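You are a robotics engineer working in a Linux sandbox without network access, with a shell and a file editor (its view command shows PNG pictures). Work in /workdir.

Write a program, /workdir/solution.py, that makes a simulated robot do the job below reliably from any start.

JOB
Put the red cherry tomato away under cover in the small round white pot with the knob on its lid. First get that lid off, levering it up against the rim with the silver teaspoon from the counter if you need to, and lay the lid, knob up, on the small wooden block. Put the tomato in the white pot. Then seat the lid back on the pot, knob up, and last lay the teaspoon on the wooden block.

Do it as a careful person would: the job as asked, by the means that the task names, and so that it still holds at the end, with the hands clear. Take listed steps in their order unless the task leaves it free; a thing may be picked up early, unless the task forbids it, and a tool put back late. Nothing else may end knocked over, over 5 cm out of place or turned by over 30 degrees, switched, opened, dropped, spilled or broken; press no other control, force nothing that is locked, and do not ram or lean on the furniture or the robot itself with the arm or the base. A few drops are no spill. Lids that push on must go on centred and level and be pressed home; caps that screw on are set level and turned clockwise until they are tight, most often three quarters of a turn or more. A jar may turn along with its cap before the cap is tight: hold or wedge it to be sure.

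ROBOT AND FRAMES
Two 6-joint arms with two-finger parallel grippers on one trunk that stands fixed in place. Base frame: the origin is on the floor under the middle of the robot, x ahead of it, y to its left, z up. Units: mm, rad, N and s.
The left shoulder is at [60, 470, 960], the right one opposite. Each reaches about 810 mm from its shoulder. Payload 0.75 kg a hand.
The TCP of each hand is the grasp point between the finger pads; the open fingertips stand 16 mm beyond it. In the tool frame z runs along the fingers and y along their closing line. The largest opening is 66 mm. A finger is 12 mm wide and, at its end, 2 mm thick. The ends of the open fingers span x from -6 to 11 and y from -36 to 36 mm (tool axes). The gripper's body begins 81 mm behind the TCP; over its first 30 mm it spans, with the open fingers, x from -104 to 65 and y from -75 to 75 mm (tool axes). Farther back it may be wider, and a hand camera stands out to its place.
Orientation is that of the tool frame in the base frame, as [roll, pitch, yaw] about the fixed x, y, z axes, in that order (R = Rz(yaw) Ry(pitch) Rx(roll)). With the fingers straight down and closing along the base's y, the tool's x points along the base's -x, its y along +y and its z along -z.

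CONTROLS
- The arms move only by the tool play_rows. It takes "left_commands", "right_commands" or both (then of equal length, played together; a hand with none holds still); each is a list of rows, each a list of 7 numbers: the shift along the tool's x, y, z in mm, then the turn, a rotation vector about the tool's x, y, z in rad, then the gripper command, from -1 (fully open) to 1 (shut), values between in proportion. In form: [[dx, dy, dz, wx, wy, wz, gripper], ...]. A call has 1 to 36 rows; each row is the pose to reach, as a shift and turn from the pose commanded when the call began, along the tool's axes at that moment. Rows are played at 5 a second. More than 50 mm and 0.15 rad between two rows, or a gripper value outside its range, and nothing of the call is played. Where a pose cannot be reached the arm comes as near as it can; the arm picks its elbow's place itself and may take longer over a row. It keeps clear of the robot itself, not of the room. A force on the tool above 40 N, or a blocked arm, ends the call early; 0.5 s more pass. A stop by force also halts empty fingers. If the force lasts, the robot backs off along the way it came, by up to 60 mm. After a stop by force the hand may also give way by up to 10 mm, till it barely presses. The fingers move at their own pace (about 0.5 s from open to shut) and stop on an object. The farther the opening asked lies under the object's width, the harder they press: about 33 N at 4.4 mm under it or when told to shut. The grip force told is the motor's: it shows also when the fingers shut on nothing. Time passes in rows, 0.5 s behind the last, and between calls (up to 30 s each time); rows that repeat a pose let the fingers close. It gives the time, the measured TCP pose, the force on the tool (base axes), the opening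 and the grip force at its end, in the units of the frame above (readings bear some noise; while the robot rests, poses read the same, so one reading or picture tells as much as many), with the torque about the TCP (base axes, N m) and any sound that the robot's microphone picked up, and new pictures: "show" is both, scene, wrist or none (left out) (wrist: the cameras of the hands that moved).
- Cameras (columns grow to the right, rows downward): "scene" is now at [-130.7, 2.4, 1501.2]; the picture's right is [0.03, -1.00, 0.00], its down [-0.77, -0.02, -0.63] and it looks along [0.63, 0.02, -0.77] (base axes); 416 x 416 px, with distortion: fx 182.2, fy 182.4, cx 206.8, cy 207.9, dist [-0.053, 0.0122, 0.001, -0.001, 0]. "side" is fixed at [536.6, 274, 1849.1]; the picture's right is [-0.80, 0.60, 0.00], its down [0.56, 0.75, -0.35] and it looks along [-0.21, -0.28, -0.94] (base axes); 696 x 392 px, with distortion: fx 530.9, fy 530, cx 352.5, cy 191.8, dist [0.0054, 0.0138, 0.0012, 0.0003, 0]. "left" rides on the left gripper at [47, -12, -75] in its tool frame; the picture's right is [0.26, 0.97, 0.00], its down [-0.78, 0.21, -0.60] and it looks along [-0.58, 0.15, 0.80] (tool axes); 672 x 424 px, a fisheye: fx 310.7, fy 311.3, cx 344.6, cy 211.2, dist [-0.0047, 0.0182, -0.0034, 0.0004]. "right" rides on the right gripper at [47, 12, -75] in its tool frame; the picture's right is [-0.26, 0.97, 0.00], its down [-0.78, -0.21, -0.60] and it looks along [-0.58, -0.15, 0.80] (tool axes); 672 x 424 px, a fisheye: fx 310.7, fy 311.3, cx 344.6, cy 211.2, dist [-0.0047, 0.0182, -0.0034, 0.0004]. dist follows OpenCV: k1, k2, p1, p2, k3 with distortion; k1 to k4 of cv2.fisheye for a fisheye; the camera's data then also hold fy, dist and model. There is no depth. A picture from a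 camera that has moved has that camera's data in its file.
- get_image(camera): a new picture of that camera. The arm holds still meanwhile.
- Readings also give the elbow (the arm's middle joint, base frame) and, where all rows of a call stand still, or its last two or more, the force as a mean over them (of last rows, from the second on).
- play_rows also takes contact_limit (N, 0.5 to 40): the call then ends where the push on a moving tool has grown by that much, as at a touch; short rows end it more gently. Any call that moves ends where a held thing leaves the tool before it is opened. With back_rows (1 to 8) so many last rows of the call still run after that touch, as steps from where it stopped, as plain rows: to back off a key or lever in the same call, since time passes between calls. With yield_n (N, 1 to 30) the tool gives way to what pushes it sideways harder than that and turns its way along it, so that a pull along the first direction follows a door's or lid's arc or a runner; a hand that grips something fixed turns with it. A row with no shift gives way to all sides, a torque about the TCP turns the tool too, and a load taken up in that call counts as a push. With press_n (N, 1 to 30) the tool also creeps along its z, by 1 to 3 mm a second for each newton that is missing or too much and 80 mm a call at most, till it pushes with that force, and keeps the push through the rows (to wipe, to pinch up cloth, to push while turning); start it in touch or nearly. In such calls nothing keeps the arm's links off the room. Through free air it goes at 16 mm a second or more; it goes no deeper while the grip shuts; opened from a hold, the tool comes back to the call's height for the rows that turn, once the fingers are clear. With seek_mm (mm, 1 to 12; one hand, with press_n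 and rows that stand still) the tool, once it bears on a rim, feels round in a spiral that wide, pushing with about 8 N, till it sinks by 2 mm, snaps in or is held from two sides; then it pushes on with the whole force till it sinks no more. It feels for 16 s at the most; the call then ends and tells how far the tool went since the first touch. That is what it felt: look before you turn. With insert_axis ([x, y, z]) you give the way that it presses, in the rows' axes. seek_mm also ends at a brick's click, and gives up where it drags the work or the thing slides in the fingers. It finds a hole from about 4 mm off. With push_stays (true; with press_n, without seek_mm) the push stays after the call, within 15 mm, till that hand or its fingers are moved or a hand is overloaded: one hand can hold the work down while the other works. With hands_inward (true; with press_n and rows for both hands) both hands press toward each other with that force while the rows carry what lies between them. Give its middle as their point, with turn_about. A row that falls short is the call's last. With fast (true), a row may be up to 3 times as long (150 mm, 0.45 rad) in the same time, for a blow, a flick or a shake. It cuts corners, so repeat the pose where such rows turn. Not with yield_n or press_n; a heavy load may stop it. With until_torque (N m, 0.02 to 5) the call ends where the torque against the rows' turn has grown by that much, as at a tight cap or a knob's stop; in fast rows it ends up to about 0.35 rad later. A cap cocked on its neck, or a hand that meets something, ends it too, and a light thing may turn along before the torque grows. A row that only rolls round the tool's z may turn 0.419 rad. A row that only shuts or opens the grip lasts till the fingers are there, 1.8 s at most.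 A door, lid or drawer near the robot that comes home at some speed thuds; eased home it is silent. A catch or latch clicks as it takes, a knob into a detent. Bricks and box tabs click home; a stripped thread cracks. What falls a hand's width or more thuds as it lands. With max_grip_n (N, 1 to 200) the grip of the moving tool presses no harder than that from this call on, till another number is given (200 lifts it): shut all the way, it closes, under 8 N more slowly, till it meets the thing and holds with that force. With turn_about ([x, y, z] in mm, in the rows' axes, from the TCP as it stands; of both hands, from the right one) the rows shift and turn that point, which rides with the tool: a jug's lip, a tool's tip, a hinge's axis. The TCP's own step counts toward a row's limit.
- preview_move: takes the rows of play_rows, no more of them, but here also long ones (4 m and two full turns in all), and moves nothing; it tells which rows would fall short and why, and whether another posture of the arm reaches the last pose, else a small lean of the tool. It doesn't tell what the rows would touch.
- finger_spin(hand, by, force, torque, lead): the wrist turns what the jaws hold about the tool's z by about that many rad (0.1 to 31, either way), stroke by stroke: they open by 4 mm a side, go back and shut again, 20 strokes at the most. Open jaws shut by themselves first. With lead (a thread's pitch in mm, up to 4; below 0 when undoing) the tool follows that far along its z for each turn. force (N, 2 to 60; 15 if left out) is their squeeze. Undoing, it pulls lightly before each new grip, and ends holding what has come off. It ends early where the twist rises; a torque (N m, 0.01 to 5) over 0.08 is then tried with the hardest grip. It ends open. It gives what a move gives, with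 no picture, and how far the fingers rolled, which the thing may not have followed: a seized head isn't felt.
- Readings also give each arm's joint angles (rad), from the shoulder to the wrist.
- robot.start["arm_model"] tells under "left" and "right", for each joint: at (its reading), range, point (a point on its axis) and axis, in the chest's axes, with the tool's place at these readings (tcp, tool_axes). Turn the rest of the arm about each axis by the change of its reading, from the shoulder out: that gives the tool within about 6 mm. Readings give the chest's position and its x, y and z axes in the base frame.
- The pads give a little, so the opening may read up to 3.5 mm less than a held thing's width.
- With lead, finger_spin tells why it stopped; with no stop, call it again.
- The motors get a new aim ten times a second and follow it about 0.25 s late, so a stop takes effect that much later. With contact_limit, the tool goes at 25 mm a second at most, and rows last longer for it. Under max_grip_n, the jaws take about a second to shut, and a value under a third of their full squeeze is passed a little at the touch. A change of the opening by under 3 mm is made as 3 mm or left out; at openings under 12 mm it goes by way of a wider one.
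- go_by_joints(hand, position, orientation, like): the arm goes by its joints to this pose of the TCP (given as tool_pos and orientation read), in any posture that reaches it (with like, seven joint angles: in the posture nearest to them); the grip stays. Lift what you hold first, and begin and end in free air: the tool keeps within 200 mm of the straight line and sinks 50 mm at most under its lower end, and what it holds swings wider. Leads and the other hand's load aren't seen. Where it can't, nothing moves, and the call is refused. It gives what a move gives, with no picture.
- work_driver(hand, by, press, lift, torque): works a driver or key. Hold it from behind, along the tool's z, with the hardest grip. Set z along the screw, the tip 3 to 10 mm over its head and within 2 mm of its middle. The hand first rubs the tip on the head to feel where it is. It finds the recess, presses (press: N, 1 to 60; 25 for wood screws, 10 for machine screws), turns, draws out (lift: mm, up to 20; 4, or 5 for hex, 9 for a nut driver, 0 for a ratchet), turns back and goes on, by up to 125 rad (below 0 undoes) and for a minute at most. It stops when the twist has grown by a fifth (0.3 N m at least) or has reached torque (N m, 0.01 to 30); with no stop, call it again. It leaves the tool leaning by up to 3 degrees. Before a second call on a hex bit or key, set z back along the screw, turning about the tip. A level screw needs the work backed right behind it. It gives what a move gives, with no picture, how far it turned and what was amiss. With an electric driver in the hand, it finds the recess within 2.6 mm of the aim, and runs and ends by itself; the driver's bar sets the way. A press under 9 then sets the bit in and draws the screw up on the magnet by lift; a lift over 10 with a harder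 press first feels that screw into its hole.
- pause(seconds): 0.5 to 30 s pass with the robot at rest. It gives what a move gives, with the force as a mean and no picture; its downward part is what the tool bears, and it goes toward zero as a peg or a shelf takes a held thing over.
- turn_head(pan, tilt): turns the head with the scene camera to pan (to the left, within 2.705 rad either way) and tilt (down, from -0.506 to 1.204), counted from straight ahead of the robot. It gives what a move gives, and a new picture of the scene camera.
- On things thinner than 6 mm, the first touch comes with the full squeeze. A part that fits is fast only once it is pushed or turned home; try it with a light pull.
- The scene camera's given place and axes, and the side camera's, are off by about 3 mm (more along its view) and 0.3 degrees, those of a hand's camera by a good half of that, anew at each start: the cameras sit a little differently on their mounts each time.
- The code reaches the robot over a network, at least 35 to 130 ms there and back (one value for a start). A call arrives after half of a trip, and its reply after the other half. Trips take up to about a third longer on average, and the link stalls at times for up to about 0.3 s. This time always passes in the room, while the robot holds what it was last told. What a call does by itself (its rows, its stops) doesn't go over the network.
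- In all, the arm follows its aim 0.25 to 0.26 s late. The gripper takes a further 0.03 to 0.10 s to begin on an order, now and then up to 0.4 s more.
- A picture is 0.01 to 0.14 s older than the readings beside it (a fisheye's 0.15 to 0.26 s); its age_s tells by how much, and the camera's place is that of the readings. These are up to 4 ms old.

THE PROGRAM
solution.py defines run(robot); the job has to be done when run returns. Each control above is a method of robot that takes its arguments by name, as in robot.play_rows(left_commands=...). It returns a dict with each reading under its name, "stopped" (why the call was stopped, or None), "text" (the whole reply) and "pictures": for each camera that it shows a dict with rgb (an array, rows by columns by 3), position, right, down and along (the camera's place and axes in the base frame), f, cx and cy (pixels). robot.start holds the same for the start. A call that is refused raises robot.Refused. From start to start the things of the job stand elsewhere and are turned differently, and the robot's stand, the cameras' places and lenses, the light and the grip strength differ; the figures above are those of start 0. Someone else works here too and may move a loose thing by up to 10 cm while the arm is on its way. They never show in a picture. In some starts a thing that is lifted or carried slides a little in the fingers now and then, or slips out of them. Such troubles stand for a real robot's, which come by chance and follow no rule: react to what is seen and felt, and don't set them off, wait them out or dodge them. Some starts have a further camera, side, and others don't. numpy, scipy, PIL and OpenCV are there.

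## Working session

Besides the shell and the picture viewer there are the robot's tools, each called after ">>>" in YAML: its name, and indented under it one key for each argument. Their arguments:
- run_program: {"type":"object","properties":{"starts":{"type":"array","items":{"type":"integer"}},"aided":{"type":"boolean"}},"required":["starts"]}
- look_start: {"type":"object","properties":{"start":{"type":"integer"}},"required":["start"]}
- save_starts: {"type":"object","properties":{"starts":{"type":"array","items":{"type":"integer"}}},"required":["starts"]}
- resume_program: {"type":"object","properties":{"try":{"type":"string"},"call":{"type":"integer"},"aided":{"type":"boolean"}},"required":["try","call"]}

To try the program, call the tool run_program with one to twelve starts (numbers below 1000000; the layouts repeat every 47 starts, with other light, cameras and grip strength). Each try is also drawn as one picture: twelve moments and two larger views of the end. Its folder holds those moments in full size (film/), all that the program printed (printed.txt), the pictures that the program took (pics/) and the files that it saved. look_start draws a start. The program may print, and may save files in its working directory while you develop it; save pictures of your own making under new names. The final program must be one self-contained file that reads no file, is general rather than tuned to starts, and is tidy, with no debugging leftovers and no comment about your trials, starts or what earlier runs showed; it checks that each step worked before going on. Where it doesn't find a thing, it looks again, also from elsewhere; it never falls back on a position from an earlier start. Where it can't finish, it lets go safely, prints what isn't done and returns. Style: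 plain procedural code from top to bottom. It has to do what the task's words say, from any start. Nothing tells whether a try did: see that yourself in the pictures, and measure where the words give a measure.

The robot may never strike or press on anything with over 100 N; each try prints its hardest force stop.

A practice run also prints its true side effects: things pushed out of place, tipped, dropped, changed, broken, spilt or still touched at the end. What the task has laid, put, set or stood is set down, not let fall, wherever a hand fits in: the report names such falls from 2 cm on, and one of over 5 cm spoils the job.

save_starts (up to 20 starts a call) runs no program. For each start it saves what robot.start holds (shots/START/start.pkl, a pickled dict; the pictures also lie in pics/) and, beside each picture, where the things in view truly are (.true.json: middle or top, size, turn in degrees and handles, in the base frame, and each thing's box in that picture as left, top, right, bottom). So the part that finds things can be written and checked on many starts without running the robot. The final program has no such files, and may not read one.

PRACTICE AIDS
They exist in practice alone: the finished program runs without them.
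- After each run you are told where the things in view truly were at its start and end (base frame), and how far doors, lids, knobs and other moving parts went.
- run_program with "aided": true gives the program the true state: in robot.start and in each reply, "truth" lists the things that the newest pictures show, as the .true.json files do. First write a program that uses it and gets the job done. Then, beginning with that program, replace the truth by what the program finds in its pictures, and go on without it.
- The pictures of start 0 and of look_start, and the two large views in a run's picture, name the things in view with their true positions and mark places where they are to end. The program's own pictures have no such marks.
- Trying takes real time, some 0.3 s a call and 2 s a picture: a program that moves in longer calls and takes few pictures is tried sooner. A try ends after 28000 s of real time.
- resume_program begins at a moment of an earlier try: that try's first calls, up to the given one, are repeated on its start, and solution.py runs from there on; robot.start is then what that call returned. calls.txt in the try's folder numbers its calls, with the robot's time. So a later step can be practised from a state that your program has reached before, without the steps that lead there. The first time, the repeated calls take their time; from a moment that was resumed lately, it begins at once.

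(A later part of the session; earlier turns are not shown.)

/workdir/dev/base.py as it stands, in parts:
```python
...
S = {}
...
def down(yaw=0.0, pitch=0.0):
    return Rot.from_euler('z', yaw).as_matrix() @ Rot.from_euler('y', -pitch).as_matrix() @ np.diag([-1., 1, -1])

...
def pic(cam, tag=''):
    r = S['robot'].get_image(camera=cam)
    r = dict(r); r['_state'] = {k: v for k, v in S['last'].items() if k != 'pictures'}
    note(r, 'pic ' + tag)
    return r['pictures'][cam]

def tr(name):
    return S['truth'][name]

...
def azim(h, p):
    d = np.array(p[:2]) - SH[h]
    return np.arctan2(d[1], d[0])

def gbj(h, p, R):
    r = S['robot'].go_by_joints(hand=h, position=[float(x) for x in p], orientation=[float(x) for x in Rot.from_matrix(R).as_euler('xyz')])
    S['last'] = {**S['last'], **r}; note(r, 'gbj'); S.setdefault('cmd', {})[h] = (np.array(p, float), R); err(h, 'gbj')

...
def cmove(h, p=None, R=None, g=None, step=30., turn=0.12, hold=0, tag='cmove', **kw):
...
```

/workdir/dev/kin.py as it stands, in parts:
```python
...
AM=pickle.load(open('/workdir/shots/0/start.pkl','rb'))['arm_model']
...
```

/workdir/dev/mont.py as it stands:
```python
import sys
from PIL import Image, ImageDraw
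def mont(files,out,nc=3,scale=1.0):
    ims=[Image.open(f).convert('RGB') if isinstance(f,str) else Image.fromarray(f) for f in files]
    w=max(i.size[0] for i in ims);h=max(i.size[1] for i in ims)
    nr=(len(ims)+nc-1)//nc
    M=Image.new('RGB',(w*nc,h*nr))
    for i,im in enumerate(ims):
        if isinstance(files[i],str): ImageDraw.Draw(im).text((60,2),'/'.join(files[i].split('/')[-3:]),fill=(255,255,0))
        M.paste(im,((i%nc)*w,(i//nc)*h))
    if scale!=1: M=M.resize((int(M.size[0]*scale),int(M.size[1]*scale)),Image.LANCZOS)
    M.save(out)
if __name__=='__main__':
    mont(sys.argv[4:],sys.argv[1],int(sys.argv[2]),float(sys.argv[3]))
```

View /workdir/pics/a.png

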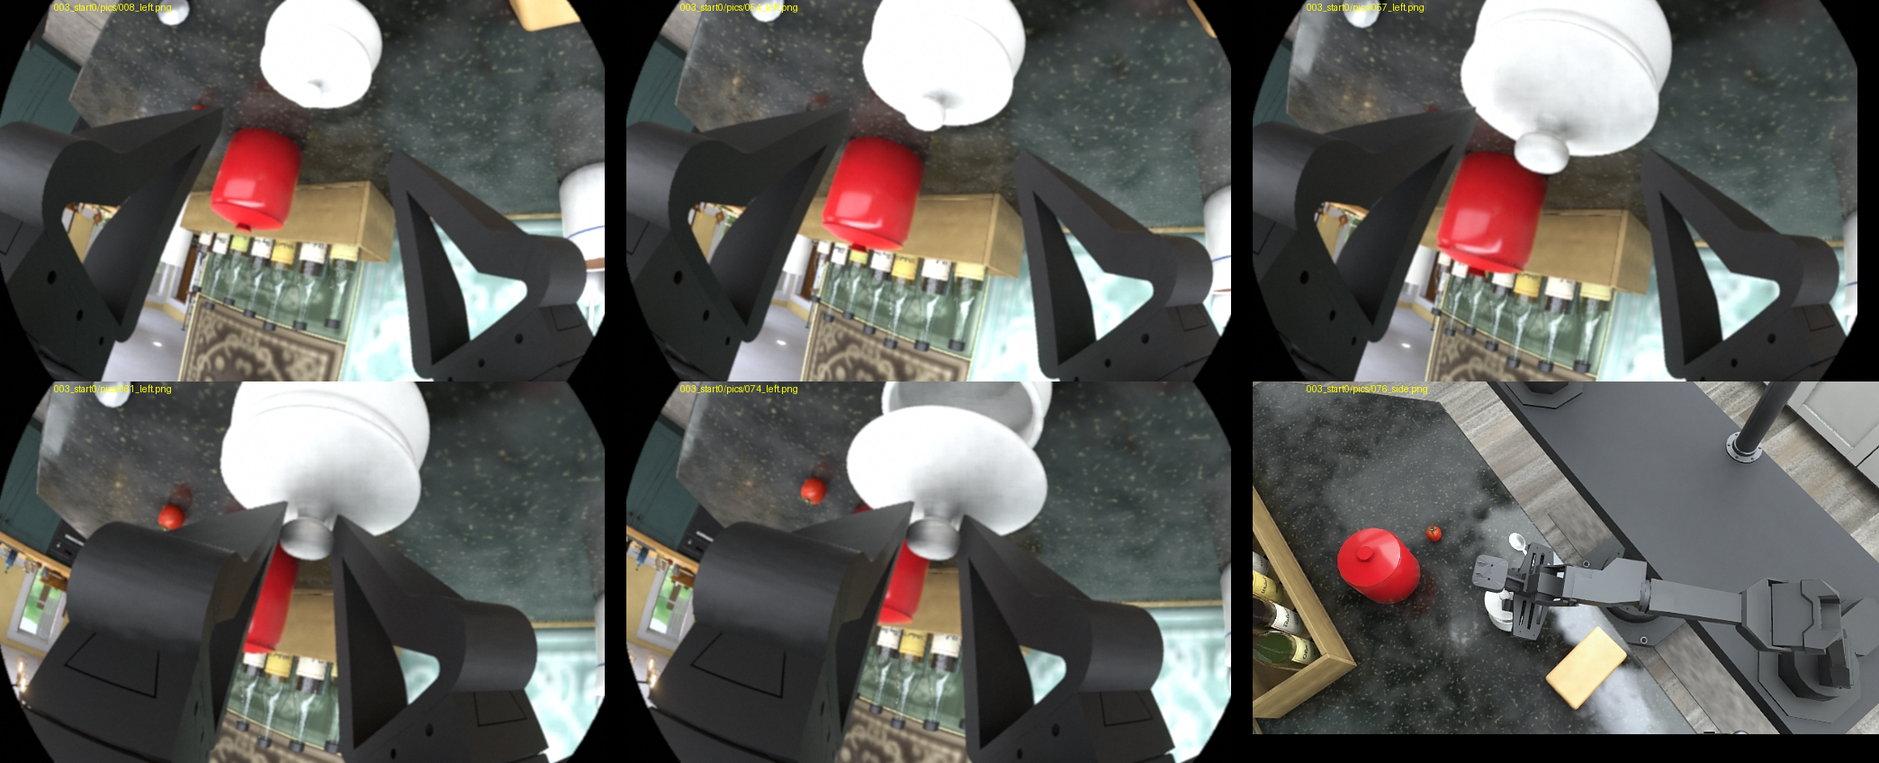

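```bash
cd /workdir && cat > dev/akin.py <<'E'
UPPER, FORE, HAND = 305.9, 300.0, 199.7
SHOULDER = {'left': np.array([60., 470, 960]), 'right': np.array([60., -470, 960])}
def rz(a):
    c, s = np.cos(a), np.sin(a); return np.array([[c, -s, 0], [s, c, 0], [0, 0, 1.]])
def ry(a):
    c, s = np.cos(a), np.sin(a); return np.array([[c, 0, s], [0, 1., 0], [-s, 0, c]])
def afk(h, a):
    F = rz(a[0]) @ ry(a[1] + a[2])
    R = F @ rz(a[3]) @ ry(a[4]) @ rz(a[5])
    return SHOULDER[h] + UPPER * (rz(a[0]) @ ry(a[1]))[:, 2] + FORE * F[:, 2] + HAND * R[:, 2], R
def aik(h, p, R):
    w = p - HAND * R[:, 2] - SHOULDER[h]
    c = (w @ w - UPPER**2 - FORE**2) / (2 * UPPER * FORE)
    e = np.arccos(np.clip(c, -1, 1))
    s = np.arctan2(np.hypot(w[0], w[1]), w[2]) - np.arctan2(FORE * np.sin(e), UPPER + FORE * np.cos(e))
    az = np.arctan2(w[1], w[0])
    M = (rz(az) @ ry(s + e)).T @ R
    return np.array([az, s, e, np.arctan2(M[1, 2], M[0, 2]), np.arccos(np.clip(M[2, 2], -1, 1)), np.arctan2(M[2, 1], -M[2, 0])])
def okq(a):
    return a[2] > 0.35 and a[1] < 1.35 and 0.4 < a[4] < 2.1 and abs(a[3]) < 1.5 and abs(a[5]) < 2.9
E
cat > dev/t.py <<'E'
import sys; sys.path.insert(0,'/workdir/dev')
from kin import *
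exec(open('/workdir/dev/akin.py').read())
np.set_printoptions(suppress=True,linewidth=200)
L=pickle.load(open('/workdir/runs/002_start0/log.pkl','rb'))
for t,r in L[-14:]:
    if 'clock' in r:
      for h in ['left','right']:
        a=aik(h,np.array(r[h+'_tool_pos']),Rot.from_euler('xyz',r[h+'_orientation']).as_matrix())
        print(h,a.round(3),np.array(r[h+'_joint angles'])[J])
for h in AM:
    P=np.array(AM[h]['point']); print(np.linalg.norm(P[3]-P[1]),np.linalg.norm(P[5]-P[3]),np.linalg.norm(P[5]-AM[h]['tcp']))
E
python3 dev/t.py
cat > dev/e3.py <<'E'
def main(robot):
    rng=np.random.default_rng(1)
    gbj('right',[300,-420,1150],down(0.2))
    pot=np.array(tr('sugar bowl')['centre']); blk=np.array(tr('spoon rest block')['centre'])
    for h in ['left','right']:
        sg=1 if h=='left' else -1
        gbj(h,[300,sg*300,1130],down(-sg*0.6,0.1))
        k=0
        while k<(14 if h=='left' else 8):
            p=np.array([rng.uniform(300,520),rng.uniform(-50,330) if h=='left' else rng.uniform(-300,0),rng.uniform(1055,1130)])
            if h=='right': p[0]=rng.uniform(280,420)
            R=down(azim(h,p)+rng.uniform(-.8,.8),rng.uniform(-0.3,0.5))
            c,C=S['cmd'][h]
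            w=Rot.from_matrix(C.T@R).as_rotvec()
            if not all(okq(aik(h,c+(p-c)*t,C@Rot.from_rotvec(w*t).as_matrix())) for t in np.linspace(0,1,10)): continue
            k+=1
            cmove(h,p,R,hold=3,step=25)
            a=aik(h,p,R); 
            s=rng.choice([-1,1],6); s[2]=-s[1]
            b=a+s*[.03,.07,.09,.04,.05,.04]
            if okq(b) and afk(h,b)[0][2]>1050: cmove(h,*afk(h,b),hold=4,step=8,tag='small')
            pic(h)
            if k%4==0: pic('side')
        gbj(h,[280,sg*440,1150],down(-sg*0.2))
    pic('scene')
E
cat dev/base.py dev/akin.py dev/e3.py > solution.py
```

```text
left [-0.734  0.12   1.284 -0.004  1.755 -0.735] [ 0.733 -0.075  1.48   0.005  1.756  0.733]
right [ 0.728  0.524  0.895  0.087  1.435 -0.267] [ 0.728  0.328  1.089  0.087  1.436 -0.269]
left [-0.732  0.119  1.285 -0.006  1.753 -0.734] [ 0.733 -0.077  1.48   0.005  1.756  0.733]
right [0.866 1.031 0.064 0.008 1.992 0.031] [0.866 0.84  0.253 0.007 1.997 0.031]
left [-0.732  0.119  1.285 -0.006  1.754 -0.734] [ 0.733 -0.077  1.48   0.005  1.756  0.733]
right [ 0.9    0.988  0.466 -0.     1.71  -0.659] [ 0.899  0.792  0.661  0.     1.71  -0.661]
left [-0.733  0.117  1.286 -0.005  1.753 -0.734] [ 0.733 -0.079  1.48   0.005  1.754  0.733]
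right [ 1.203  0.587  1.265 -0.632  1.117  1.427] [ 1.203  0.391  1.461 -0.632  1.117  1.426]
left [-0.733  0.117  1.286 -0.005  1.753 -0.734] [ 0.733 -0.079  1.482  0.005  1.754  0.733]
right [ 0.996  0.815  0.435 -0.007  1.882  0.998] [ 0.997  0.621  0.627 -0.005  1.885  0.997]
left [-0.732  0.116  1.286 -0.005  1.753 -0.733] [ 0.733 -0.08   1.482  0.005  1.754  0.733]
right [ 0.568  0.509  1.128 -0.013  1.24   0.074] [ 0.567  0.312  1.325 -0.012  1.241  0.073]
left [-0.732  0.116  1.286 -0.005  1.753 -0.733] [ 0.733 -0.08   1.482  0.005  1.754  0.733]
right [0.511 0.531 1.198 0.001 1.074 0.01 ] [0.511 0.335 1.395 0.002 1.075 0.009]
left [-0.733  0.116  1.286 -0.005  1.753 -0.734] [ 0.733 -0.08   1.482  0.005  1.754  0.733]
right [ 0.61   0.629  0.543 -0.001  1.972  0.109] [ 0.611  0.435  0.737 -0.002  1.976  0.108]
305.86103053511084 299.9826828335262 199.7113166548155
305.8510094801062 300.0543950686275 199.8181423194601
```

>>> run_program:
  starts: [0,2,3,5]
  aided: true

```text
start 0: the program ran to its end; ended at 118 s after 75 calls; force stops 0; side effects: none; picture: runs/004_start0/film.png
truly, at the start (base frame, mm): sugar bowl lid middle [490.0, 29.0, 991.0], turned -90.0 degrees; spoon rest block middle [441.0, 204.0, 935.0], turned 8.0 degrees; cherry tomato middle [532.0, -206.0, 929.0], turned 57.0 degrees; sugar bowl middle [490.0, 29.0, 947.0], turned -90.0 degrees; teaspoon middle [400.0, -41.0, 918.0], turned -90.0 degrees; canister lid middle [650.0, -180.0, 1042.0], turned -90.0 degrees; salt crock middle [650.0, -180.0, 974.0], turned -90.0 degrees
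truly, at the end (base frame, mm): sugar bowl lid middle [490.0, 29.0, 991.0], turned -90.0 degrees; spoon rest block middle [441.0, 204.0, 935.0], turned 8.0 degrees; cherry tomato middle [532.0, -206.0, 929.0], turned 57.0 degrees; sugar bowl middle [490.0, 29.0, 947.0], turned -90.0 degrees; teaspoon middle [400.0, -41.0, 918.0], turned -90.0 degrees; front right burner knob middle [278.0, 520.0, 855.0], turned to 0.0 degrees (shut 0.0, open 180.0); back right burner knob middle [278.0, 620.0, 855.0], turned to 0.0 degrees (shut 0.0, open 180.0)
truly, parts that move: front right burner knob turns from 0 (shut) to 180 (open) degrees: 0 at the start, 0 to 0 on the way, 0 at the end; back right burner knob turns from 0 (shut) to 180 (open) degrees: 0 at the start, 0 to 0 on the way, 0 at the end; wide chest top drawer slides from 0 (shut) to 418 (open) mm: 0 at the start, 0 to 0 on the way, 0 at the end
 416.5  -47.6 1084.3] e=[ 1.4 -1.2 -7.8] er=[-1. 21. 10.] q=[0.848, 0.641, 0.0, 0.571, 0.052, 1.703, -0.201] F=[-17.9, -21.8, -13.6] w=66.0 g=0.0  
cmove    t=85.4 cmd=[ 386.2 -239.6 1129.1] e=[  3.2   3.4 -12.4] er=[ 4. 33. -6.] q=[0.642, 0.051, 0.0, 1.33, -0.049, 1.588, 0.241] F=[12.7, 9.4, 8.7] w=66.0 g=0.1  
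small    t=87.8 cmd=[ 357.7 -257.1 1125.3] e=[  4.7   3.6 -10.9] er=[ 5. 25. -3.] q=[0.67, -0.019, 0.0, 1.417, -0.089, 1.632, 0.281] F=[13.1, 9.5, 6.5] w=66.0 g=0.0  
cmove    t=90.7 cmd=[ 320.  -151.9 1127.9] e=[ 0.7 -2.2 -5.3] er=[-3. 12.  8.] q=[0.871, 0.18, 0.0, 1.129, 0.019, 1.796, -0.398] F=[-10.5, -13.7, -11.8] w=66.0 g=0.1  
small    t=92.8 cmd=[ 296.3 -149.4 1130. ] e=[  5.2   3.2 -13.8] er=[-13.  36.  13.] q=[0.902, 0.147, 0.0, 1.197, 0.058, 1.754, -0.436] F=[12.5, 14.5, 10.4] w=66.0 g=0.1  
cmove    t=95.7 cmd=[ 3.9890e+02 -3.0000e-01  1.0747e+03] e=[ 0.6 -1.3 -8.7] er=[-5. 22.  3.] q=[0.922, 0.665, 0.0, 0.579, 0.065, 1.581, -0.182] F=[-17.2, -23.7, -13.1] w=66.0 g=0.0  
cmove    t=98.9 cmd=[ 346.8 -166.  1082.9] e=[  3.3   3.3 -15.7] er=[22. 30. -3.] q=[0.785, 0.328, 0.0, 1.11, 0.065, 1.843, 0.574] F=[7.7, 7.9, 0.3] w=66.0 g=0.1  
small    t=101.1 cmd=[ 369.6 -172.4 1078.5] e=[-1.5  0.1 -6.1] er=[ 5.  9. -5.] q=[0.754, 0.358, 0.0, 1.047, 0.03, 1.88, 0.616] F=[-14.7, -12.3, -9.6] w=66.0 g=0.1  
cmove    t=103.7 cmd=[ 364.3  -41.6 1109.9] e=[ 0.5 -1.9 -7.2] er=[ 7. 24.  5.] q=[0.995, 0.443, 0.0, 0.829, -0.117, 1.592, 0.37] F=[-9.6, -14.1, -6.7] w=66.0 g=0.1  
small    t=105.9 cmd=[ 342.7  -62.2 1113.5] e=[  4.7   4.5 -20.3] er=[11. 40. -8.] q=[1.023, 0.407, 0.0, 0.911, -0.154, 1.63, 0.398] F=[13.5, 21.0, 8.5] w=66.0 g=0.1  
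cmove    t=108.3 cmd=[ 413.3 -128.8 1066.9] e=[-0.2  1.3 -4.1] er=[  8.   5. -10.] q=[0.796, 0.436, 0.0, 0.951, -0.063, 1.674, 0.562] F=[-7.1, -6.5, -2.6] w=66.0 g=0.0  
small    t=110.8 cmd=[ 376.2 -135.4 1071.8] e=[  4.1   2.9 -19. ] er=[22. 30.  5.] q=[0.822, 0.398, 0.0, 1.042, -0.023, 1.717, 0.532] F=[15.3, 16.7, 5.8] w=66.0 g=0.0  
cmove    t=113.5 cmd=[ 306.9 -286.2 1068.1] e=[ 0.5  1.5 -8. ] er=[ 2. 28.  3.] q=[0.644, -0.187, 0.0, 1.778, 0.0, 1.518, -0.052] F=[9.8, 9.1, 5.9] w=66.0 g=0.0  
small    t=116.0 cmd=[ 324.  -250.8 1075.2] e=[-1.7 -3.1 -4.3] er=[ 1. 17.  2.] q=[0.663, -0.14, 0.0, 1.698, 0.042, 1.471, -0.026] F=[-8.5, -7.4, -5.8] w=66.0 g=0.1  
gbj      t=117.6 cmd=[ 280. -440. 1150.] e=[ 2.8  2.  -8.5] er=[-2. 28. -5.] q=[0.143, -0.386, 0.0, 1.684, 0.0, 1.873, -0.063] F=[0.2, 1.4, -8.4] w=66.0 g=0.1

start 2: the program ran to its end; ended at 114 s after 75 calls; force stops 0; side effects: none; picture: runs/004_start2/film.png
truly, at the start (base frame, mm): sugar bowl lid middle [440.0, 38.0, 991.0], turned -90.0 degrees; spoon rest block middle [367.0, 261.0, 935.0], turned -21.0 degrees; cherry tomato middle [409.0, -138.0, 929.0], turned 37.0 degrees; sugar bowl middle [440.0, 38.0, 947.0], turned -90.0 degrees; teaspoon middle [335.0, 1.0, 918.0], turned -78.0 degrees; canister lid middle [600.0, -171.0, 1042.0], turned -90.0 degrees
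truly, at the end (base frame, mm): sugar bowl lid middle [440.0, 38.0, 991.0], turned -90.0 degrees; spoon rest block middle [367.0, 261.0, 935.0], turned -21.0 degrees; cherry tomato middle [409.0, -138.0, 929.0], turned 37.0 degrees; sugar bowl middle [440.0, 38.0, 947.0], turned -90.0 degrees; teaspoon middle [335.0, 1.0, 918.0], turned -78.0 degrees; front right burner knob middle [228.0, 570.0, 855.0], turned to 0.0 degrees (shut 0.0, open 180.0); back right burner knob middle [228.0, 670.0, 855.0], turned to 0.0 degrees (shut 0.0, open 180.0); canister lid middle [600.0, -171.0, 1042.0], turned -90.0 degrees
truly, parts that move: front right burner knob turns from 0 (shut) to 180 (open) degrees: 0 at the start, 0 to 0 on the way, 0 at the end; wide chest top drawer slides from 0 (shut) to 418 (open) mm: 0 at the start, 0 to 0 on the way, 0 at the end; back right burner knob turns from 0 (shut) to 180 (open) degrees: 0 at the start, 0 to 0 on the way, 0 at the end
6.5  -47.6 1084.3] e=[-0.4  1.1 -8. ] er=[ 1. 21. 10.] q=[0.853, 0.642, 0.0, 0.567, 0.049, 1.703, -0.195] F=[-14.3, -18.0, -10.9] w=65.9 g=0.0  
cmove    t=82.2 cmd=[ 386.2 -239.6 1129.1] e=[  2.7   5.9 -11.8] er=[  2.  31. -10.] q=[0.648, 0.054, 0.0, 1.323, -0.047, 1.588, 0.241] F=[13.9, 11.1, 7.1] w=65.9 g=0.1  
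small    t=84.6 cmd=[ 357.7 -257.1 1125.3] e=[  4.2   3.4 -10.4] er=[10. 26. -6.] q=[0.672, -0.019, 0.0, 1.417, -0.094, 1.635, 0.281] F=[10.6, 6.5, 3.9] w=65.9 g=0.1  
cmove    t=87.5 cmd=[ 320.  -151.9 1127.9] e=[ 0.1  0.1 -4.7] er=[-3. 10. 11.] q=[0.876, 0.185, 0.0, 1.121, 0.021, 1.798, -0.393] F=[-9.5, -15.1, -12.5] w=65.9 g=0.1  
small    t=89.4 cmd=[ 296.3 -149.4 1130. ] e=[  5.    4.3 -15.5] er=[-15.  37.   8.] q=[0.904, 0.152, 0.0, 1.197, 0.059, 1.752, -0.438] F=[13.0, 14.3, 9.5] w=65.9 g=0.0  
cmove    t=92.3 cmd=[ 3.9890e+02 -3.0000e-01  1.0747e+03] e=[ 1.4 -1.6 -9.2] er=[-1. 18.  1.] q=[0.92, 0.66, 0.0, 0.59, 0.063, 1.571, -0.185] F=[-2.1, -4.3, 1.6] w=65.9 g=0.1  
cmove    t=95.5 cmd=[ 346.8 -166.  1082.9] e=[  3.5   5.3 -17. ] er=[21. 26. -3.] q=[0.787, 0.332, 0.0, 1.108, 0.065, 1.84, 0.576] F=[14.0, 16.1, 6.0] w=65.9 g=0.1  
small    t=97.7 cmd=[ 369.6 -172.4 1078.5] e=[-1.5  1.3 -4.7] er=[ 4. 14. -6.] q=[0.756, 0.367, 0.0, 1.03, 0.033, 1.894, 0.616] F=[-15.0, -13.3, -10.2] w=65.9 g=0.0  
cmove    t=100.3 cmd=[ 364.3  -41.6 1109.9] e=[ 1.8 -0.6 -6.3] er=[ 5. 21.  5.] q=[0.995, 0.449, 0.0, 0.819, -0.117, 1.593, 0.368] F=[-13.1, -20.0, -11.7] w=65.9 g=0.0  
small    t=102.4 cmd=[ 342.7  -62.2 1113.5] e=[  4.4   5.2 -21.1] er=[16. 38. -8.] q=[1.026, 0.407, 0.0, 0.915, -0.159, 1.627, 0.401] F=[13.4, 20.8, 8.8] w=65.9 g=0.1  
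cmove    t=104.7 cmd=[ 413.3 -128.8 1066.9] e=[-0.3  0.2 -2.9] er=[ 4.  5. -7.] q=[0.792, 0.431, 0.0, 0.955, -0.059, 1.674, 0.562] F=[-4.8, -4.3, -0.8] w=65.9 g=0.0  
small    t=107.1 cmd=[ 376.2 -135.4 1071.8] e=[  4.    2.2 -20.8] er=[26. 35.  5.] q=[0.82, 0.4, 0.0, 1.045, -0.024, 1.719, 0.532] F=[17.5, 16.5, 6.6] w=65.9 g=0.1  
cmove    t=109.8 cmd=[ 306.9 -286.2 1068.1] e=[  2.3   1.4 -10.8] er=[ 4. 29. -0.] q=[0.639, -0.182, 0.0, 1.782, 0.0, 1.51, -0.061] F=[11.1, 10.6, 4.7] w=65.9 g=0.1  
small    t=112.2 cmd=[ 324.  -250.8 1075.2] e=[-2.5 -2.5 -5.3] er=[ 7. 17. -0.] q=[0.67, -0.141, 0.0, 1.702, 0.037, 1.468, -0.019] F=[-8.8, -8.6, -5.7] w=65.9 g=0.1  
gbj      t=113.7 cmd=[ 280. -440. 1150.] e=[ 3.8  2.3 -8.8] er=[-2. 31. -6.] q=[0.143, -0.382, 0.0, 1.682, 0.0, 1.873, -0.063] F=[2.1, 1.2, -8.0] w=65.9 g=0.1

start 3: the program ran to its end; ended at 119 s after 75 calls; force stops 0; side effects: none; picture: runs/004_start3/film.png
truly, at the start (base frame, mm): sugar bowl lid middle [490.0, 50.0, 991.0], turned -90.0 degrees; spoon rest block middle [471.0, 252.0, 935.0], turned -100.0 degrees; cherry tomato middle [478.0, -304.0, 929.0], turned -54.0 degrees; sugar bowl middle [490.0, 50.0, 947.0], turned -90.0 degrees; teaspoon middle [428.0, -53.0, 918.0], turned -163.0 degrees
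truly, at the end (base frame, mm): sugar bowl lid middle [490.0, 50.0, 991.0], turned -90.0 degrees; spoon rest block middle [471.0, 252.0, 935.0], turned -100.0 degrees; cherry tomato middle [478.0, -304.0, 929.0], turned -54.0 degrees; sugar bowl middle [490.0, 50.0, 947.0], turned -90.0 degrees; teaspoon middle [428.0, -53.0, 918.0], turned -163.0 degrees; front right burner knob middle [278.0, 570.0, 855.0], turned to 0.0 degrees (shut 0.0, open 180.0); back right burner knob middle [278.0, 670.0, 855.0], turned to 0.0 degrees (shut 0.0, open 180.0)
truly, parts that move: front right burner knob turns from 0 (shut) to 180 (open) degrees: 0 at the start, 0 to 0 on the way, 0 at the end; back right burner knob turns from 0 (shut) to 180 (open) degrees: 0 at the start, 0 to 0 on the way, 0 at the end; wide chest top drawer slides from 0 (shut) to 418 (open) mm: 0 at the start, 0 to 0 on the way, 0 at the end
d=[ 416.5  -47.6 1084.3] e=[ 0.3 -0.4 -7. ] er=[-3. 18. 10.] q=[0.85, 0.637, 0.0, 0.574, 0.054, 1.702, -0.199] F=[-18.8, -20.5, -13.6] w=66.1 g=0.0  
cmove    t=85.7 cmd=[ 386.2 -239.6 1129.1] e=[  2.4   5.7 -13.3] er=[ 9. 31. -9.] q=[0.651, 0.052, 0.0, 1.332, -0.056, 1.585, 0.246] F=[13.5, 10.0, 6.1] w=66.1 g=0.1  
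small    t=88.1 cmd=[ 357.7 -257.1 1125.3] e=[  4.8   2.4 -11.8] er=[ 3. 28. -7.] q=[0.665, -0.021, 0.0, 1.424, -0.086, 1.628, 0.274] F=[12.9, 8.9, 6.7] w=66.1 g=0.0  
cmove    t=91.1 cmd=[ 320.  -151.9 1127.9] e=[ 0.4 -1.8 -5.5] er=[-1. 14.  9.] q=[0.874, 0.18, 0.0, 1.129, 0.017, 1.796, -0.396] F=[-10.6, -13.9, -12.7] w=66.1 g=0.1  
small    t=93.2 cmd=[ 296.3 -149.4 1130. ] e=[  4.6   2.5 -14.7] er=[-18.  40.   8.] q=[0.901, 0.148, 0.0, 1.197, 0.059, 1.759, -0.442] F=[11.5, 13.7, 9.8] w=66.1 g=0.1  
cmove    t=96.2 cmd=[ 3.9890e+02 -3.0000e-01  1.0747e+03] e=[ 0.6 -1.8 -8.5] er=[-7. 24.  1.] q=[0.92, 0.668, 0.0, 0.572, 0.066, 1.587, -0.183] F=[-15.5, -21.1, -9.3] w=66.1 g=0.1  
cmove    t=99.5 cmd=[ 346.8 -166.  1082.9] e=[  3.8   3.1 -16.6] er=[21. 28. -3.] q=[0.784, 0.326, 0.0, 1.115, 0.065, 1.838, 0.572] F=[14.5, 15.2, 4.9] w=66.1 g=0.0  
small    t=101.8 cmd=[ 369.6 -172.4 1078.5] e=[-1.2  0.8 -4.9] er=[ 8.  9. -3.] q=[0.756, 0.363, 0.0, 1.033, 0.028, 1.89, 0.618] F=[-13.8, -13.4, -10.1] w=66.1 g=0.1  
cmove    t=104.3 cmd=[ 364.3  -41.6 1109.9] e=[ 0.6  1.3 -5.5] er=[ 4. 23.  3.] q=[0.998, 0.457, 0.0, 0.803, -0.117, 1.6, 0.367] F=[-2.0, -2.9, 2.1] w=66.1 g=0.1  
small    t=106.5 cmd=[ 342.7  -62.2 1113.5] e=[  2.7   5.9 -20.8] er=[ 13.  36. -11.] q=[1.03, 0.405, 0.0, 0.916, -0.159, 1.627, 0.4] F=[13.4, 21.1, 8.7] w=66.1 g=0.1  
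cmove    t=108.9 cmd=[ 413.3 -128.8 1066.9] e=[-0.1  1.  -5.4] er=[10. 10. -7.] q=[0.796, 0.438, 0.0, 0.953, -0.063, 1.676, 0.564] F=[-9.4, -10.3, -5.1] w=66.1 g=0.0  
small    t=111.4 cmd=[ 376.2 -135.4 1071.8] e=[  4.5   2.5 -19. ] er=[22. 35.  5.] q=[0.819, 0.4, 0.0, 1.04, -0.021, 1.723, 0.531] F=[15.8, 16.3, 6.3] w=66.1 g=0.0  
cmove    t=114.2 cmd=[ 306.9 -286.2 1068.1] e=[ 2.   1.7 -8.1] er=[ 2. 35.  3.] q=[0.641, -0.18, 0.0, 1.77, 0.0, 1.525, -0.056] F=[10.5, 8.7, 5.1] w=66.1 g=0.0  
small    t=116.6 cmd=[ 324.  -250.8 1075.2] e=[-2.3 -3.3 -3.7] er=[ 1. 20. -0.] q=[0.665, -0.14, 0.0, 1.695, 0.042, 1.475, -0.026] F=[-8.5, -7.7, -6.3] w=66.1 g=0.0  
gbj      t=118.4 cmd=[ 280. -440. 1150.] e=[ 3.3  1.7 -8. ] er=[-4. 28. -3.] q=[0.14, -0.386, 0.0, 1.682, 0.002, 1.874, -0.063] F=[2.2, 0.6, -7.1] w=66.1 g=0.0

start 5: the program ran to its end; ended at 112 s after 75 calls; force stops 0; side effects: none; picture: runs/004_start5/film.png
truly, at the start (base frame, mm): sugar bowl lid middle [464.0, 100.0, 991.0], turned -90.0 degrees; spoon rest block middle [411.0, 239.0, 935.0], turned -82.0 degrees; cherry tomato middle [452.0, -187.0, 929.0], turned -98.0 degrees; sugar bowl middle [464.0, 100.0, 947.0], turned -90.0 degrees; teaspoon middle [379.0, 13.0, 918.0], turned -99.0 degrees
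truly, at the end (base frame, mm): sugar bowl lid middle [464.0, 100.0, 991.0], turned -90.0 degrees; spoon rest block middle [411.0, 239.0, 935.0], turned -82.0 degrees; cherry tomato middle [452.0, -187.0, 929.0], turned -98.0 degrees; sugar bowl middle [464.0, 100.0, 947.0], turned -90.0 degrees; teaspoon middle [379.0, 13.0, 918.0], turned -99.0 degrees; front right burner knob middle [278.0, 570.0, 855.0], turned to 0.0 degrees (shut 0.0, open 180.0); back right burner knob middle [278.0, 670.0, 855.0], turned to 0.0 degrees (shut 0.0, open 180.0)
truly, parts that move: front right burner knob turns from 0 (shut) to 180 (open) degrees: 0 at the start, 0 to 0 on the way, 0 at the end; back right burner knob turns from 0 (shut) to 180 (open) degrees: 0 at the start, 0 to 0 on the way, 0 at the end; wide chest top drawer slides from 0 (shut) to 418 (open) mm: 0 at the start, 0 to 0 on the way, 0 at the end
47.6 1084.3] e=[ 1.2 -1.5 -8.1] er=[ 4. 21. 11.] q=[0.85, 0.634, 0.0, 0.581, 0.047, 1.696, -0.199] F=[-19.5, -22.6, -14.8] w=66.0 g=0.1  
cmove    t=81.2 cmd=[ 386.2 -239.6 1129.1] e=[  2.6   4.8 -12. ] er=[ 5. 24. -6.] q=[0.648, 0.047, 0.0, 1.333, -0.052, 1.58, 0.244] F=[12.6, 11.3, 7.5] w=66.0 g=0.1  
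small    t=83.5 cmd=[ 357.7 -257.1 1125.3] e=[  4.7   3.5 -10.3] er=[ 1. 24. -3.] q=[0.667, -0.021, 0.0, 1.417, -0.086, 1.632, 0.279] F=[13.7, 9.2, 6.7] w=66.0 g=0.1  
cmove    t=86.4 cmd=[ 320.  -151.9 1127.9] e=[ 0.6  0.  -4.3] er=[-5. 14.  7.] q=[0.874, 0.188, 0.0, 1.112, 0.021, 1.805, -0.396] F=[-11.8, -15.2, -13.8] w=66.0 g=0.0  
small    t=88.3 cmd=[ 296.3 -149.4 1130. ] e=[  6.    3.2 -13.5] er=[-11.  33.  10.] q=[0.901, 0.148, 0.0, 1.194, 0.058, 1.754, -0.442] F=[11.9, 14.7, 10.8] w=66.0 g=0.0  
cmove    t=91.2 cmd=[ 3.9890e+02 -3.0000e-01  1.0747e+03] e=[  1.3  -1.9 -11.3] er=[-6. 24. -1.] q=[0.92, 0.663, 0.0, 0.592, 0.066, 1.573, -0.187] F=[-14.0, -19.0, -9.4] w=66.0 g=0.2  
cmove    t=94.2 cmd=[ 346.8 -166.  1082.9] e=[  4.6   4.7 -16.7] er=[21. 28. -3.] q=[0.785, 0.335, 0.0, 1.103, 0.065, 1.843, 0.574] F=[14.8, 16.2, 5.0] w=66.0 g=0.2  
small    t=96.4 cmd=[ 369.6 -172.4 1078.5] e=[-1.8  0.7 -5. ] er=[ 7. 10. -7.] q=[0.756, 0.361, 0.0, 1.037, 0.03, 1.888, 0.616] F=[-15.2, -13.3, -11.2] w=66.0 g=0.0  
cmove    t=98.8 cmd=[ 364.3  -41.6 1109.9] e=[-0.9 -1.1 -8.6] er=[ 7. 24.  4.] q=[0.998, 0.44, 0.0, 0.841, -0.119, 1.583, 0.372] F=[-12.1, -18.9, -12.3] w=66.0 g=0.0  
small    t=101.0 cmd=[ 342.7  -62.2 1113.5] e=[  4.    4.7 -19.8] er=[  9.  31. -10.] q=[1.025, 0.4, 0.0, 0.923, -0.155, 1.618, 0.398] F=[13.7, 20.5, 9.3] w=66.0 g=0.1  
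cmove    t=103.2 cmd=[ 413.3 -128.8 1066.9] e=[-0.5  1.7 -3.3] er=[ 5.  0. -7.] q=[0.796, 0.431, 0.0, 0.956, -0.063, 1.667, 0.567] F=[-0.7, -0.2, 2.8] w=66.0 g=0.0  
small    t=105.6 cmd=[ 376.2 -135.4 1071.8] e=[  4.    1.7 -19.5] er=[26. 33.  5.] q=[0.82, 0.396, 0.0, 1.047, -0.024, 1.719, 0.531] F=[11.8, 10.9, 2.7] w=66.0 g=0.0  
cmove    t=108.2 cmd=[ 306.9 -286.2 1068.1] e=[ 2.6  1.3 -7.8] er=[-1. 31. -0.] q=[0.637, -0.18, 0.0, 1.77, 0.002, 1.524, -0.063] F=[10.7, 9.3, 6.3] w=66.0 g=0.1  
small    t=110.6 cmd=[ 324.  -250.8 1075.2] e=[-0.7 -3.2 -4.6] er=[ 4. 22. -2.] q=[0.663, -0.134, 0.0, 1.693, 0.038, 1.475, -0.028] F=[-9.5, -7.7, -6.6] w=66.0 g=0.0  
gbj      t=112.1 cmd=[ 280. -440. 1150.] e=[ 3.6  2.  -8.5] er=[-6. 24. -5.] q=[0.138, -0.387, 0.0, 1.684, 0.005, 1.869, -0.066] F=[0.4, 0.8, -9.4] w=66.0 g=0.0
```

```bash
cd /workdir; ls runs
```

```text
002_start0
003_start0
004_start0
004_start2
004_start3
004_start5
```

```bash
cd /workdir && python3 -c "import matplotlib" ; cat > dev/plot.py <<'E'
import numpy as np, cv2
COL=[(200,0,0),(0,0,220),(0,150,0),(200,120,0),(150,0,150),(0,150,150),(0,0,0),(120,120,120)]
def scatter(sets,title='',w=500,h=350,line=False,eq=False):
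    im=np.full((h,w,3),255,np.uint8)
    X=np.concatenate([np.ravel(s[0]) for s in sets]);Y=np.concatenate([np.ravel(s[1]) for s in sets])
    x0,x1,y0,y1=X.min(),X.max()+1e-9,Y.min(),Y.max()+1e-9
    if eq:
        k=max((x1-x0)/(w-60),(y1-y0)/(h-45)); x1=x0+k*(w-60); y1=y0+k*(h-45)
    f=lambda x,y:(int(50+(x-x0)/(x1-x0)*(w-60)),int(h-25-(y-y0)/(y1-y0)*(h-45)))
    def ticks(a,b):
        s=10**np.floor(np.log10((b-a)/3)); s*=1 if (b-a)/s<8 else 2 if (b-a)/s<16 else 5
        return np.arange(np.ceil(a/s),np.floor(b/s)+1)*s
    for t in ticks(x0,x1): cv2.line(im,f(t,y0),f(t,y1),(220,)*3); cv2.putText(im,f'{t:g}',(f(t,y0)[0]-12,h-8),0,.4,(0,0,0))
    for t in ticks(y0,y1): cv2.line(im,f(x0,t),f(x1,t),(220,)*3); cv2.putText(im,f'{t:g}',(2,f(x0,t)[1]+4),0,.4,(0,0,0))
    for k,s in enumerate(sets):
        P=[f(x,y) for x,y in zip(np.ravel(s[0]),np.ravel(s[1]))]
        for p in P: cv2.circle(im,p,2,COL[k%8],-1)
        if line: cv2.polylines(im,[np.array(P)],False,COL[k%8])
    cv2.putText(im,title,(60,14),0,.5,(0,0,0))
    return im
E
cat > dev/an2.py <<'E'
import sys,glob; sys.path.insert(0,'/workdir/dev')
from kin import *
from plot import *; from mont import mont
exec(open('/workdir/dev/akin.py').read())
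np.set_printoptions(suppress=True,linewidth=200)
D=[]
def jac(h,a):
    p,R=afk(h,a);Jm=np.zeros((6,6))
    for j in range(6):
        b=a.copy();b[j]+=1e-5;q,Q=afk(h,b);Jm[:3,j]=(q-p)/1e-5/1000;Jm[3:,j]=Rot.from_matrix(Q@R.T).as_rotvec()/1e-5
    return Jm
for i,f in enumerate(sorted(glob.glob('/workdir/runs/004*/log.pkl'))):
    prev={}
    for t,r in pickle.load(open(f,'rb')):
        if '_cmd' in r:
            h,c,C=r['_cmd'];ac=aik(h,c,C)
            q=np.array(r[h+'_joint angles'])[J];sg=-1 if h=='left' else 1
            a=q*[sg,1,1,sg,1,sg]+[0,.1965,-.1965,0,0,0]
            tau=jac(h,a).T@np.r_[r[h+'_ft_force'],r[h+'_torque']]
            if h in prev and t!='gbj': D.append(np.r_[i,t=='small',a,ac-a,a-prev[h],tau,sg])
            prev[h]=a
D=np.array(D);A=D[:,2:8];O=D[:,8:14]*1000;M=D[:,14:20];T=D[:,20:26]
np.save('/tmp/D.npy',D)
rad=UPPER*np.sin(A[:,1])+FORE*np.sin(A[:,1]+A[:,2])
ims=[]
for j in range(6):
    x=[rad,rad,np.sin(A[:,1]+A[:,2])*300+100*np.sin(A[:,1]+A[:,2]+A[:,4]),A[:,3],np.sin(A[:,1]+A[:,2]+A[:,4]),A[:,5]][j]
    ims.append(scatter([(x[m],O[m,j]) for m in [(M[:,j]>.006)&(D[:,1]==1),(M[:,j]<-.006)&(D[:,1]==1),(M[:,j]<-.006)&(D[:,1]==0),(M[:,j]>.006)&(D[:,1]==0)]],f'j{j+1} off vs load'))
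for j in range(6):
    ims.append(scatter([(O[D[:,0]==i,j],T[D[:,0]==i,j]) for i in range(4)],f'j{j+1} tau vs off'))
mont(ims,'/workdir/pics/a.png',3)
E
python3 dev/an2.py
```

```text
Traceback (most recent call last):
  File "<string>", line 1, in <module>
    import matplotlib
ModuleNotFoundError: No module named 'matplotlib'
```

View /workdir/pics/a.png

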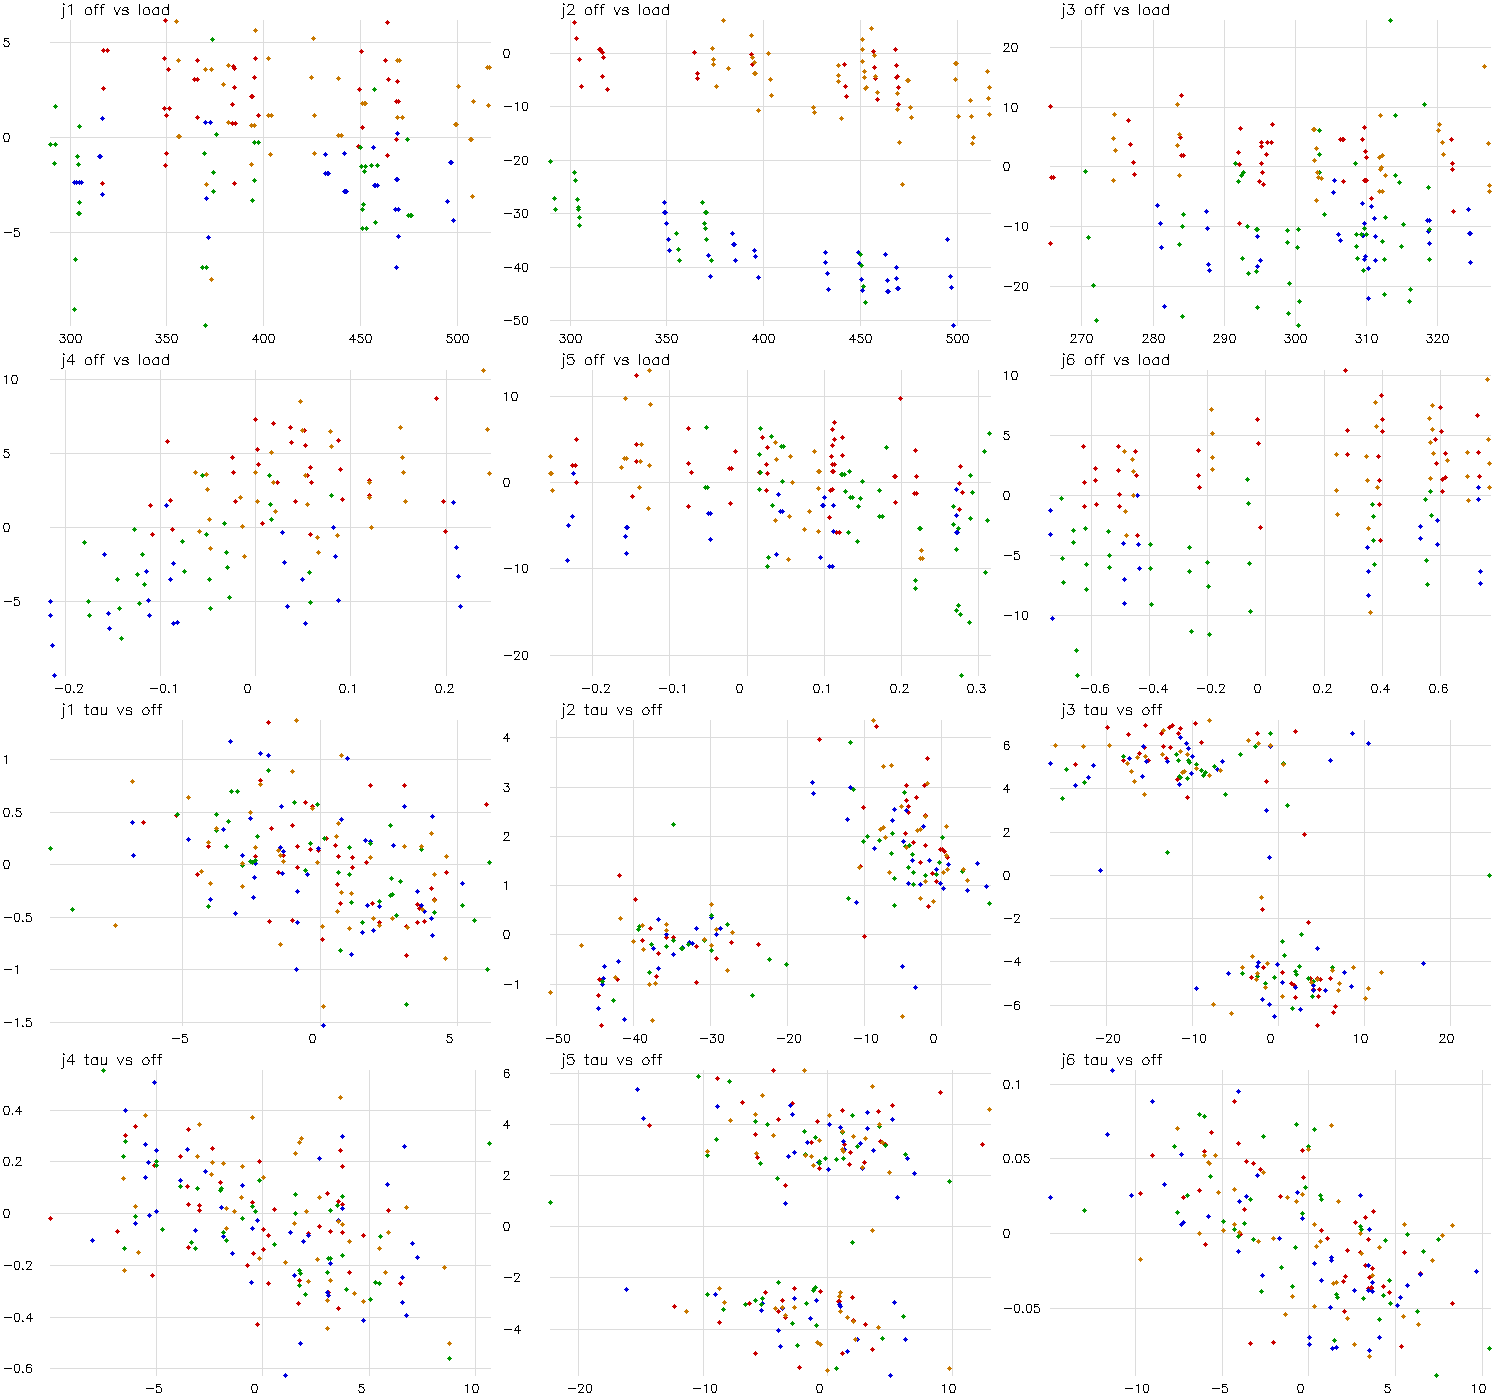

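```bash
cd /workdir && cat > dev/cam.py <<'E'
import numpy as np, cv2, json, pickle, glob
from scipy.spatial.transform import Rotation as Rot
np.set_printoptions(suppress=True,linewidth=200)
def load(f):
    c=json.load(open(f.replace('.png','.json'))); c={k:(np.array(v) if isinstance(v,list) else v) for k,v in c.items()}
    c['rgb']=cv2.imread(f)[:,:,::-1].copy(); return c
def axes(c):
    U,_,V=np.linalg.svd(np.array([c['right'],c['down'],c['along']]).T); return U@V
def lens(c,X):
    x,y,z=X[...,0],X[...,1],X[...,2]; k=c['dist']
    if c['model']=='fisheye':
        r=np.hypot(x,y)+1e-9;t=np.arctan2(r,z);t2=t*t
        s=t*(1+t2*(k[0]+t2*(k[1]+t2*(k[2]+t2*k[3]))))/r;u,v=x*s,y*s
    else:
        x,y=x/z,y/z;r2=x*x+y*y;s=1+r2*(k[0]+r2*(k[1]+r2*k[4]))
        u=x*s+2*k[2]*x*y+k[3]*(r2+2*x*x);v=y*s+k[2]*(r2+2*y*y)+2*k[3]*x*y
    return np.stack([c['f']*u+c['cx'],c['fy']*v+c['cy']],-1)
def proj(c,P): return lens(c,(np.asarray(P,float)-c['position'])@axes(c))
def look(c,P,half,n=500):
    z=np.array(P,float)-c['position'];z/=np.linalg.norm(z);x=np.cross(z,[0,0,1.]);x/=np.linalg.norm(x);y=np.cross(z,x)
    g=np.linspace(-half,half,n);uv=proj(c,np.array(P)+g[None,:,None]*x+g[:,None,None]*y).astype(np.float32)
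    return cv2.remap(c['rgb'],uv[...,0],uv[...,1],cv2.INTER_CUBIC)
E
python3 - <<'E'
import sys; sys.path.insert(0,'/workdir/dev')
from cam import *; from mont import mont
R='/workdir/runs/'
g=lambda im,p=2.5:(255*(im/255.)**p).astype(np.uint8)
ims=[g(look(load(R+'002_start0/pics/019_right.png'),[490,29,962],70)),g(look(load(R+'002_start0/pics/021_right.png'),[490,29,962],70)),
g(look(load(R+'003_start0/pics/057_left.png'),[490,29,990],45)),look(load(R+'003_start0/pics/074_left.png'),[493,30,1030],45),
look(load(R+'002_start0/pics/030_right.png'),[400,-41,920],90),look(load(R+'002_start0/pics/036_right.png'),[532,-206,929],35)]
mont(ims,'/workdir/pics/a.png',3)
E
python3 dev/mont.py pics/b.png 4 0.6 $(ls runs/004_start2/pics/*left.png | head -12) $(ls runs/004_start2/pics/*right.png | tail -4)
```

```text
(no output)
```

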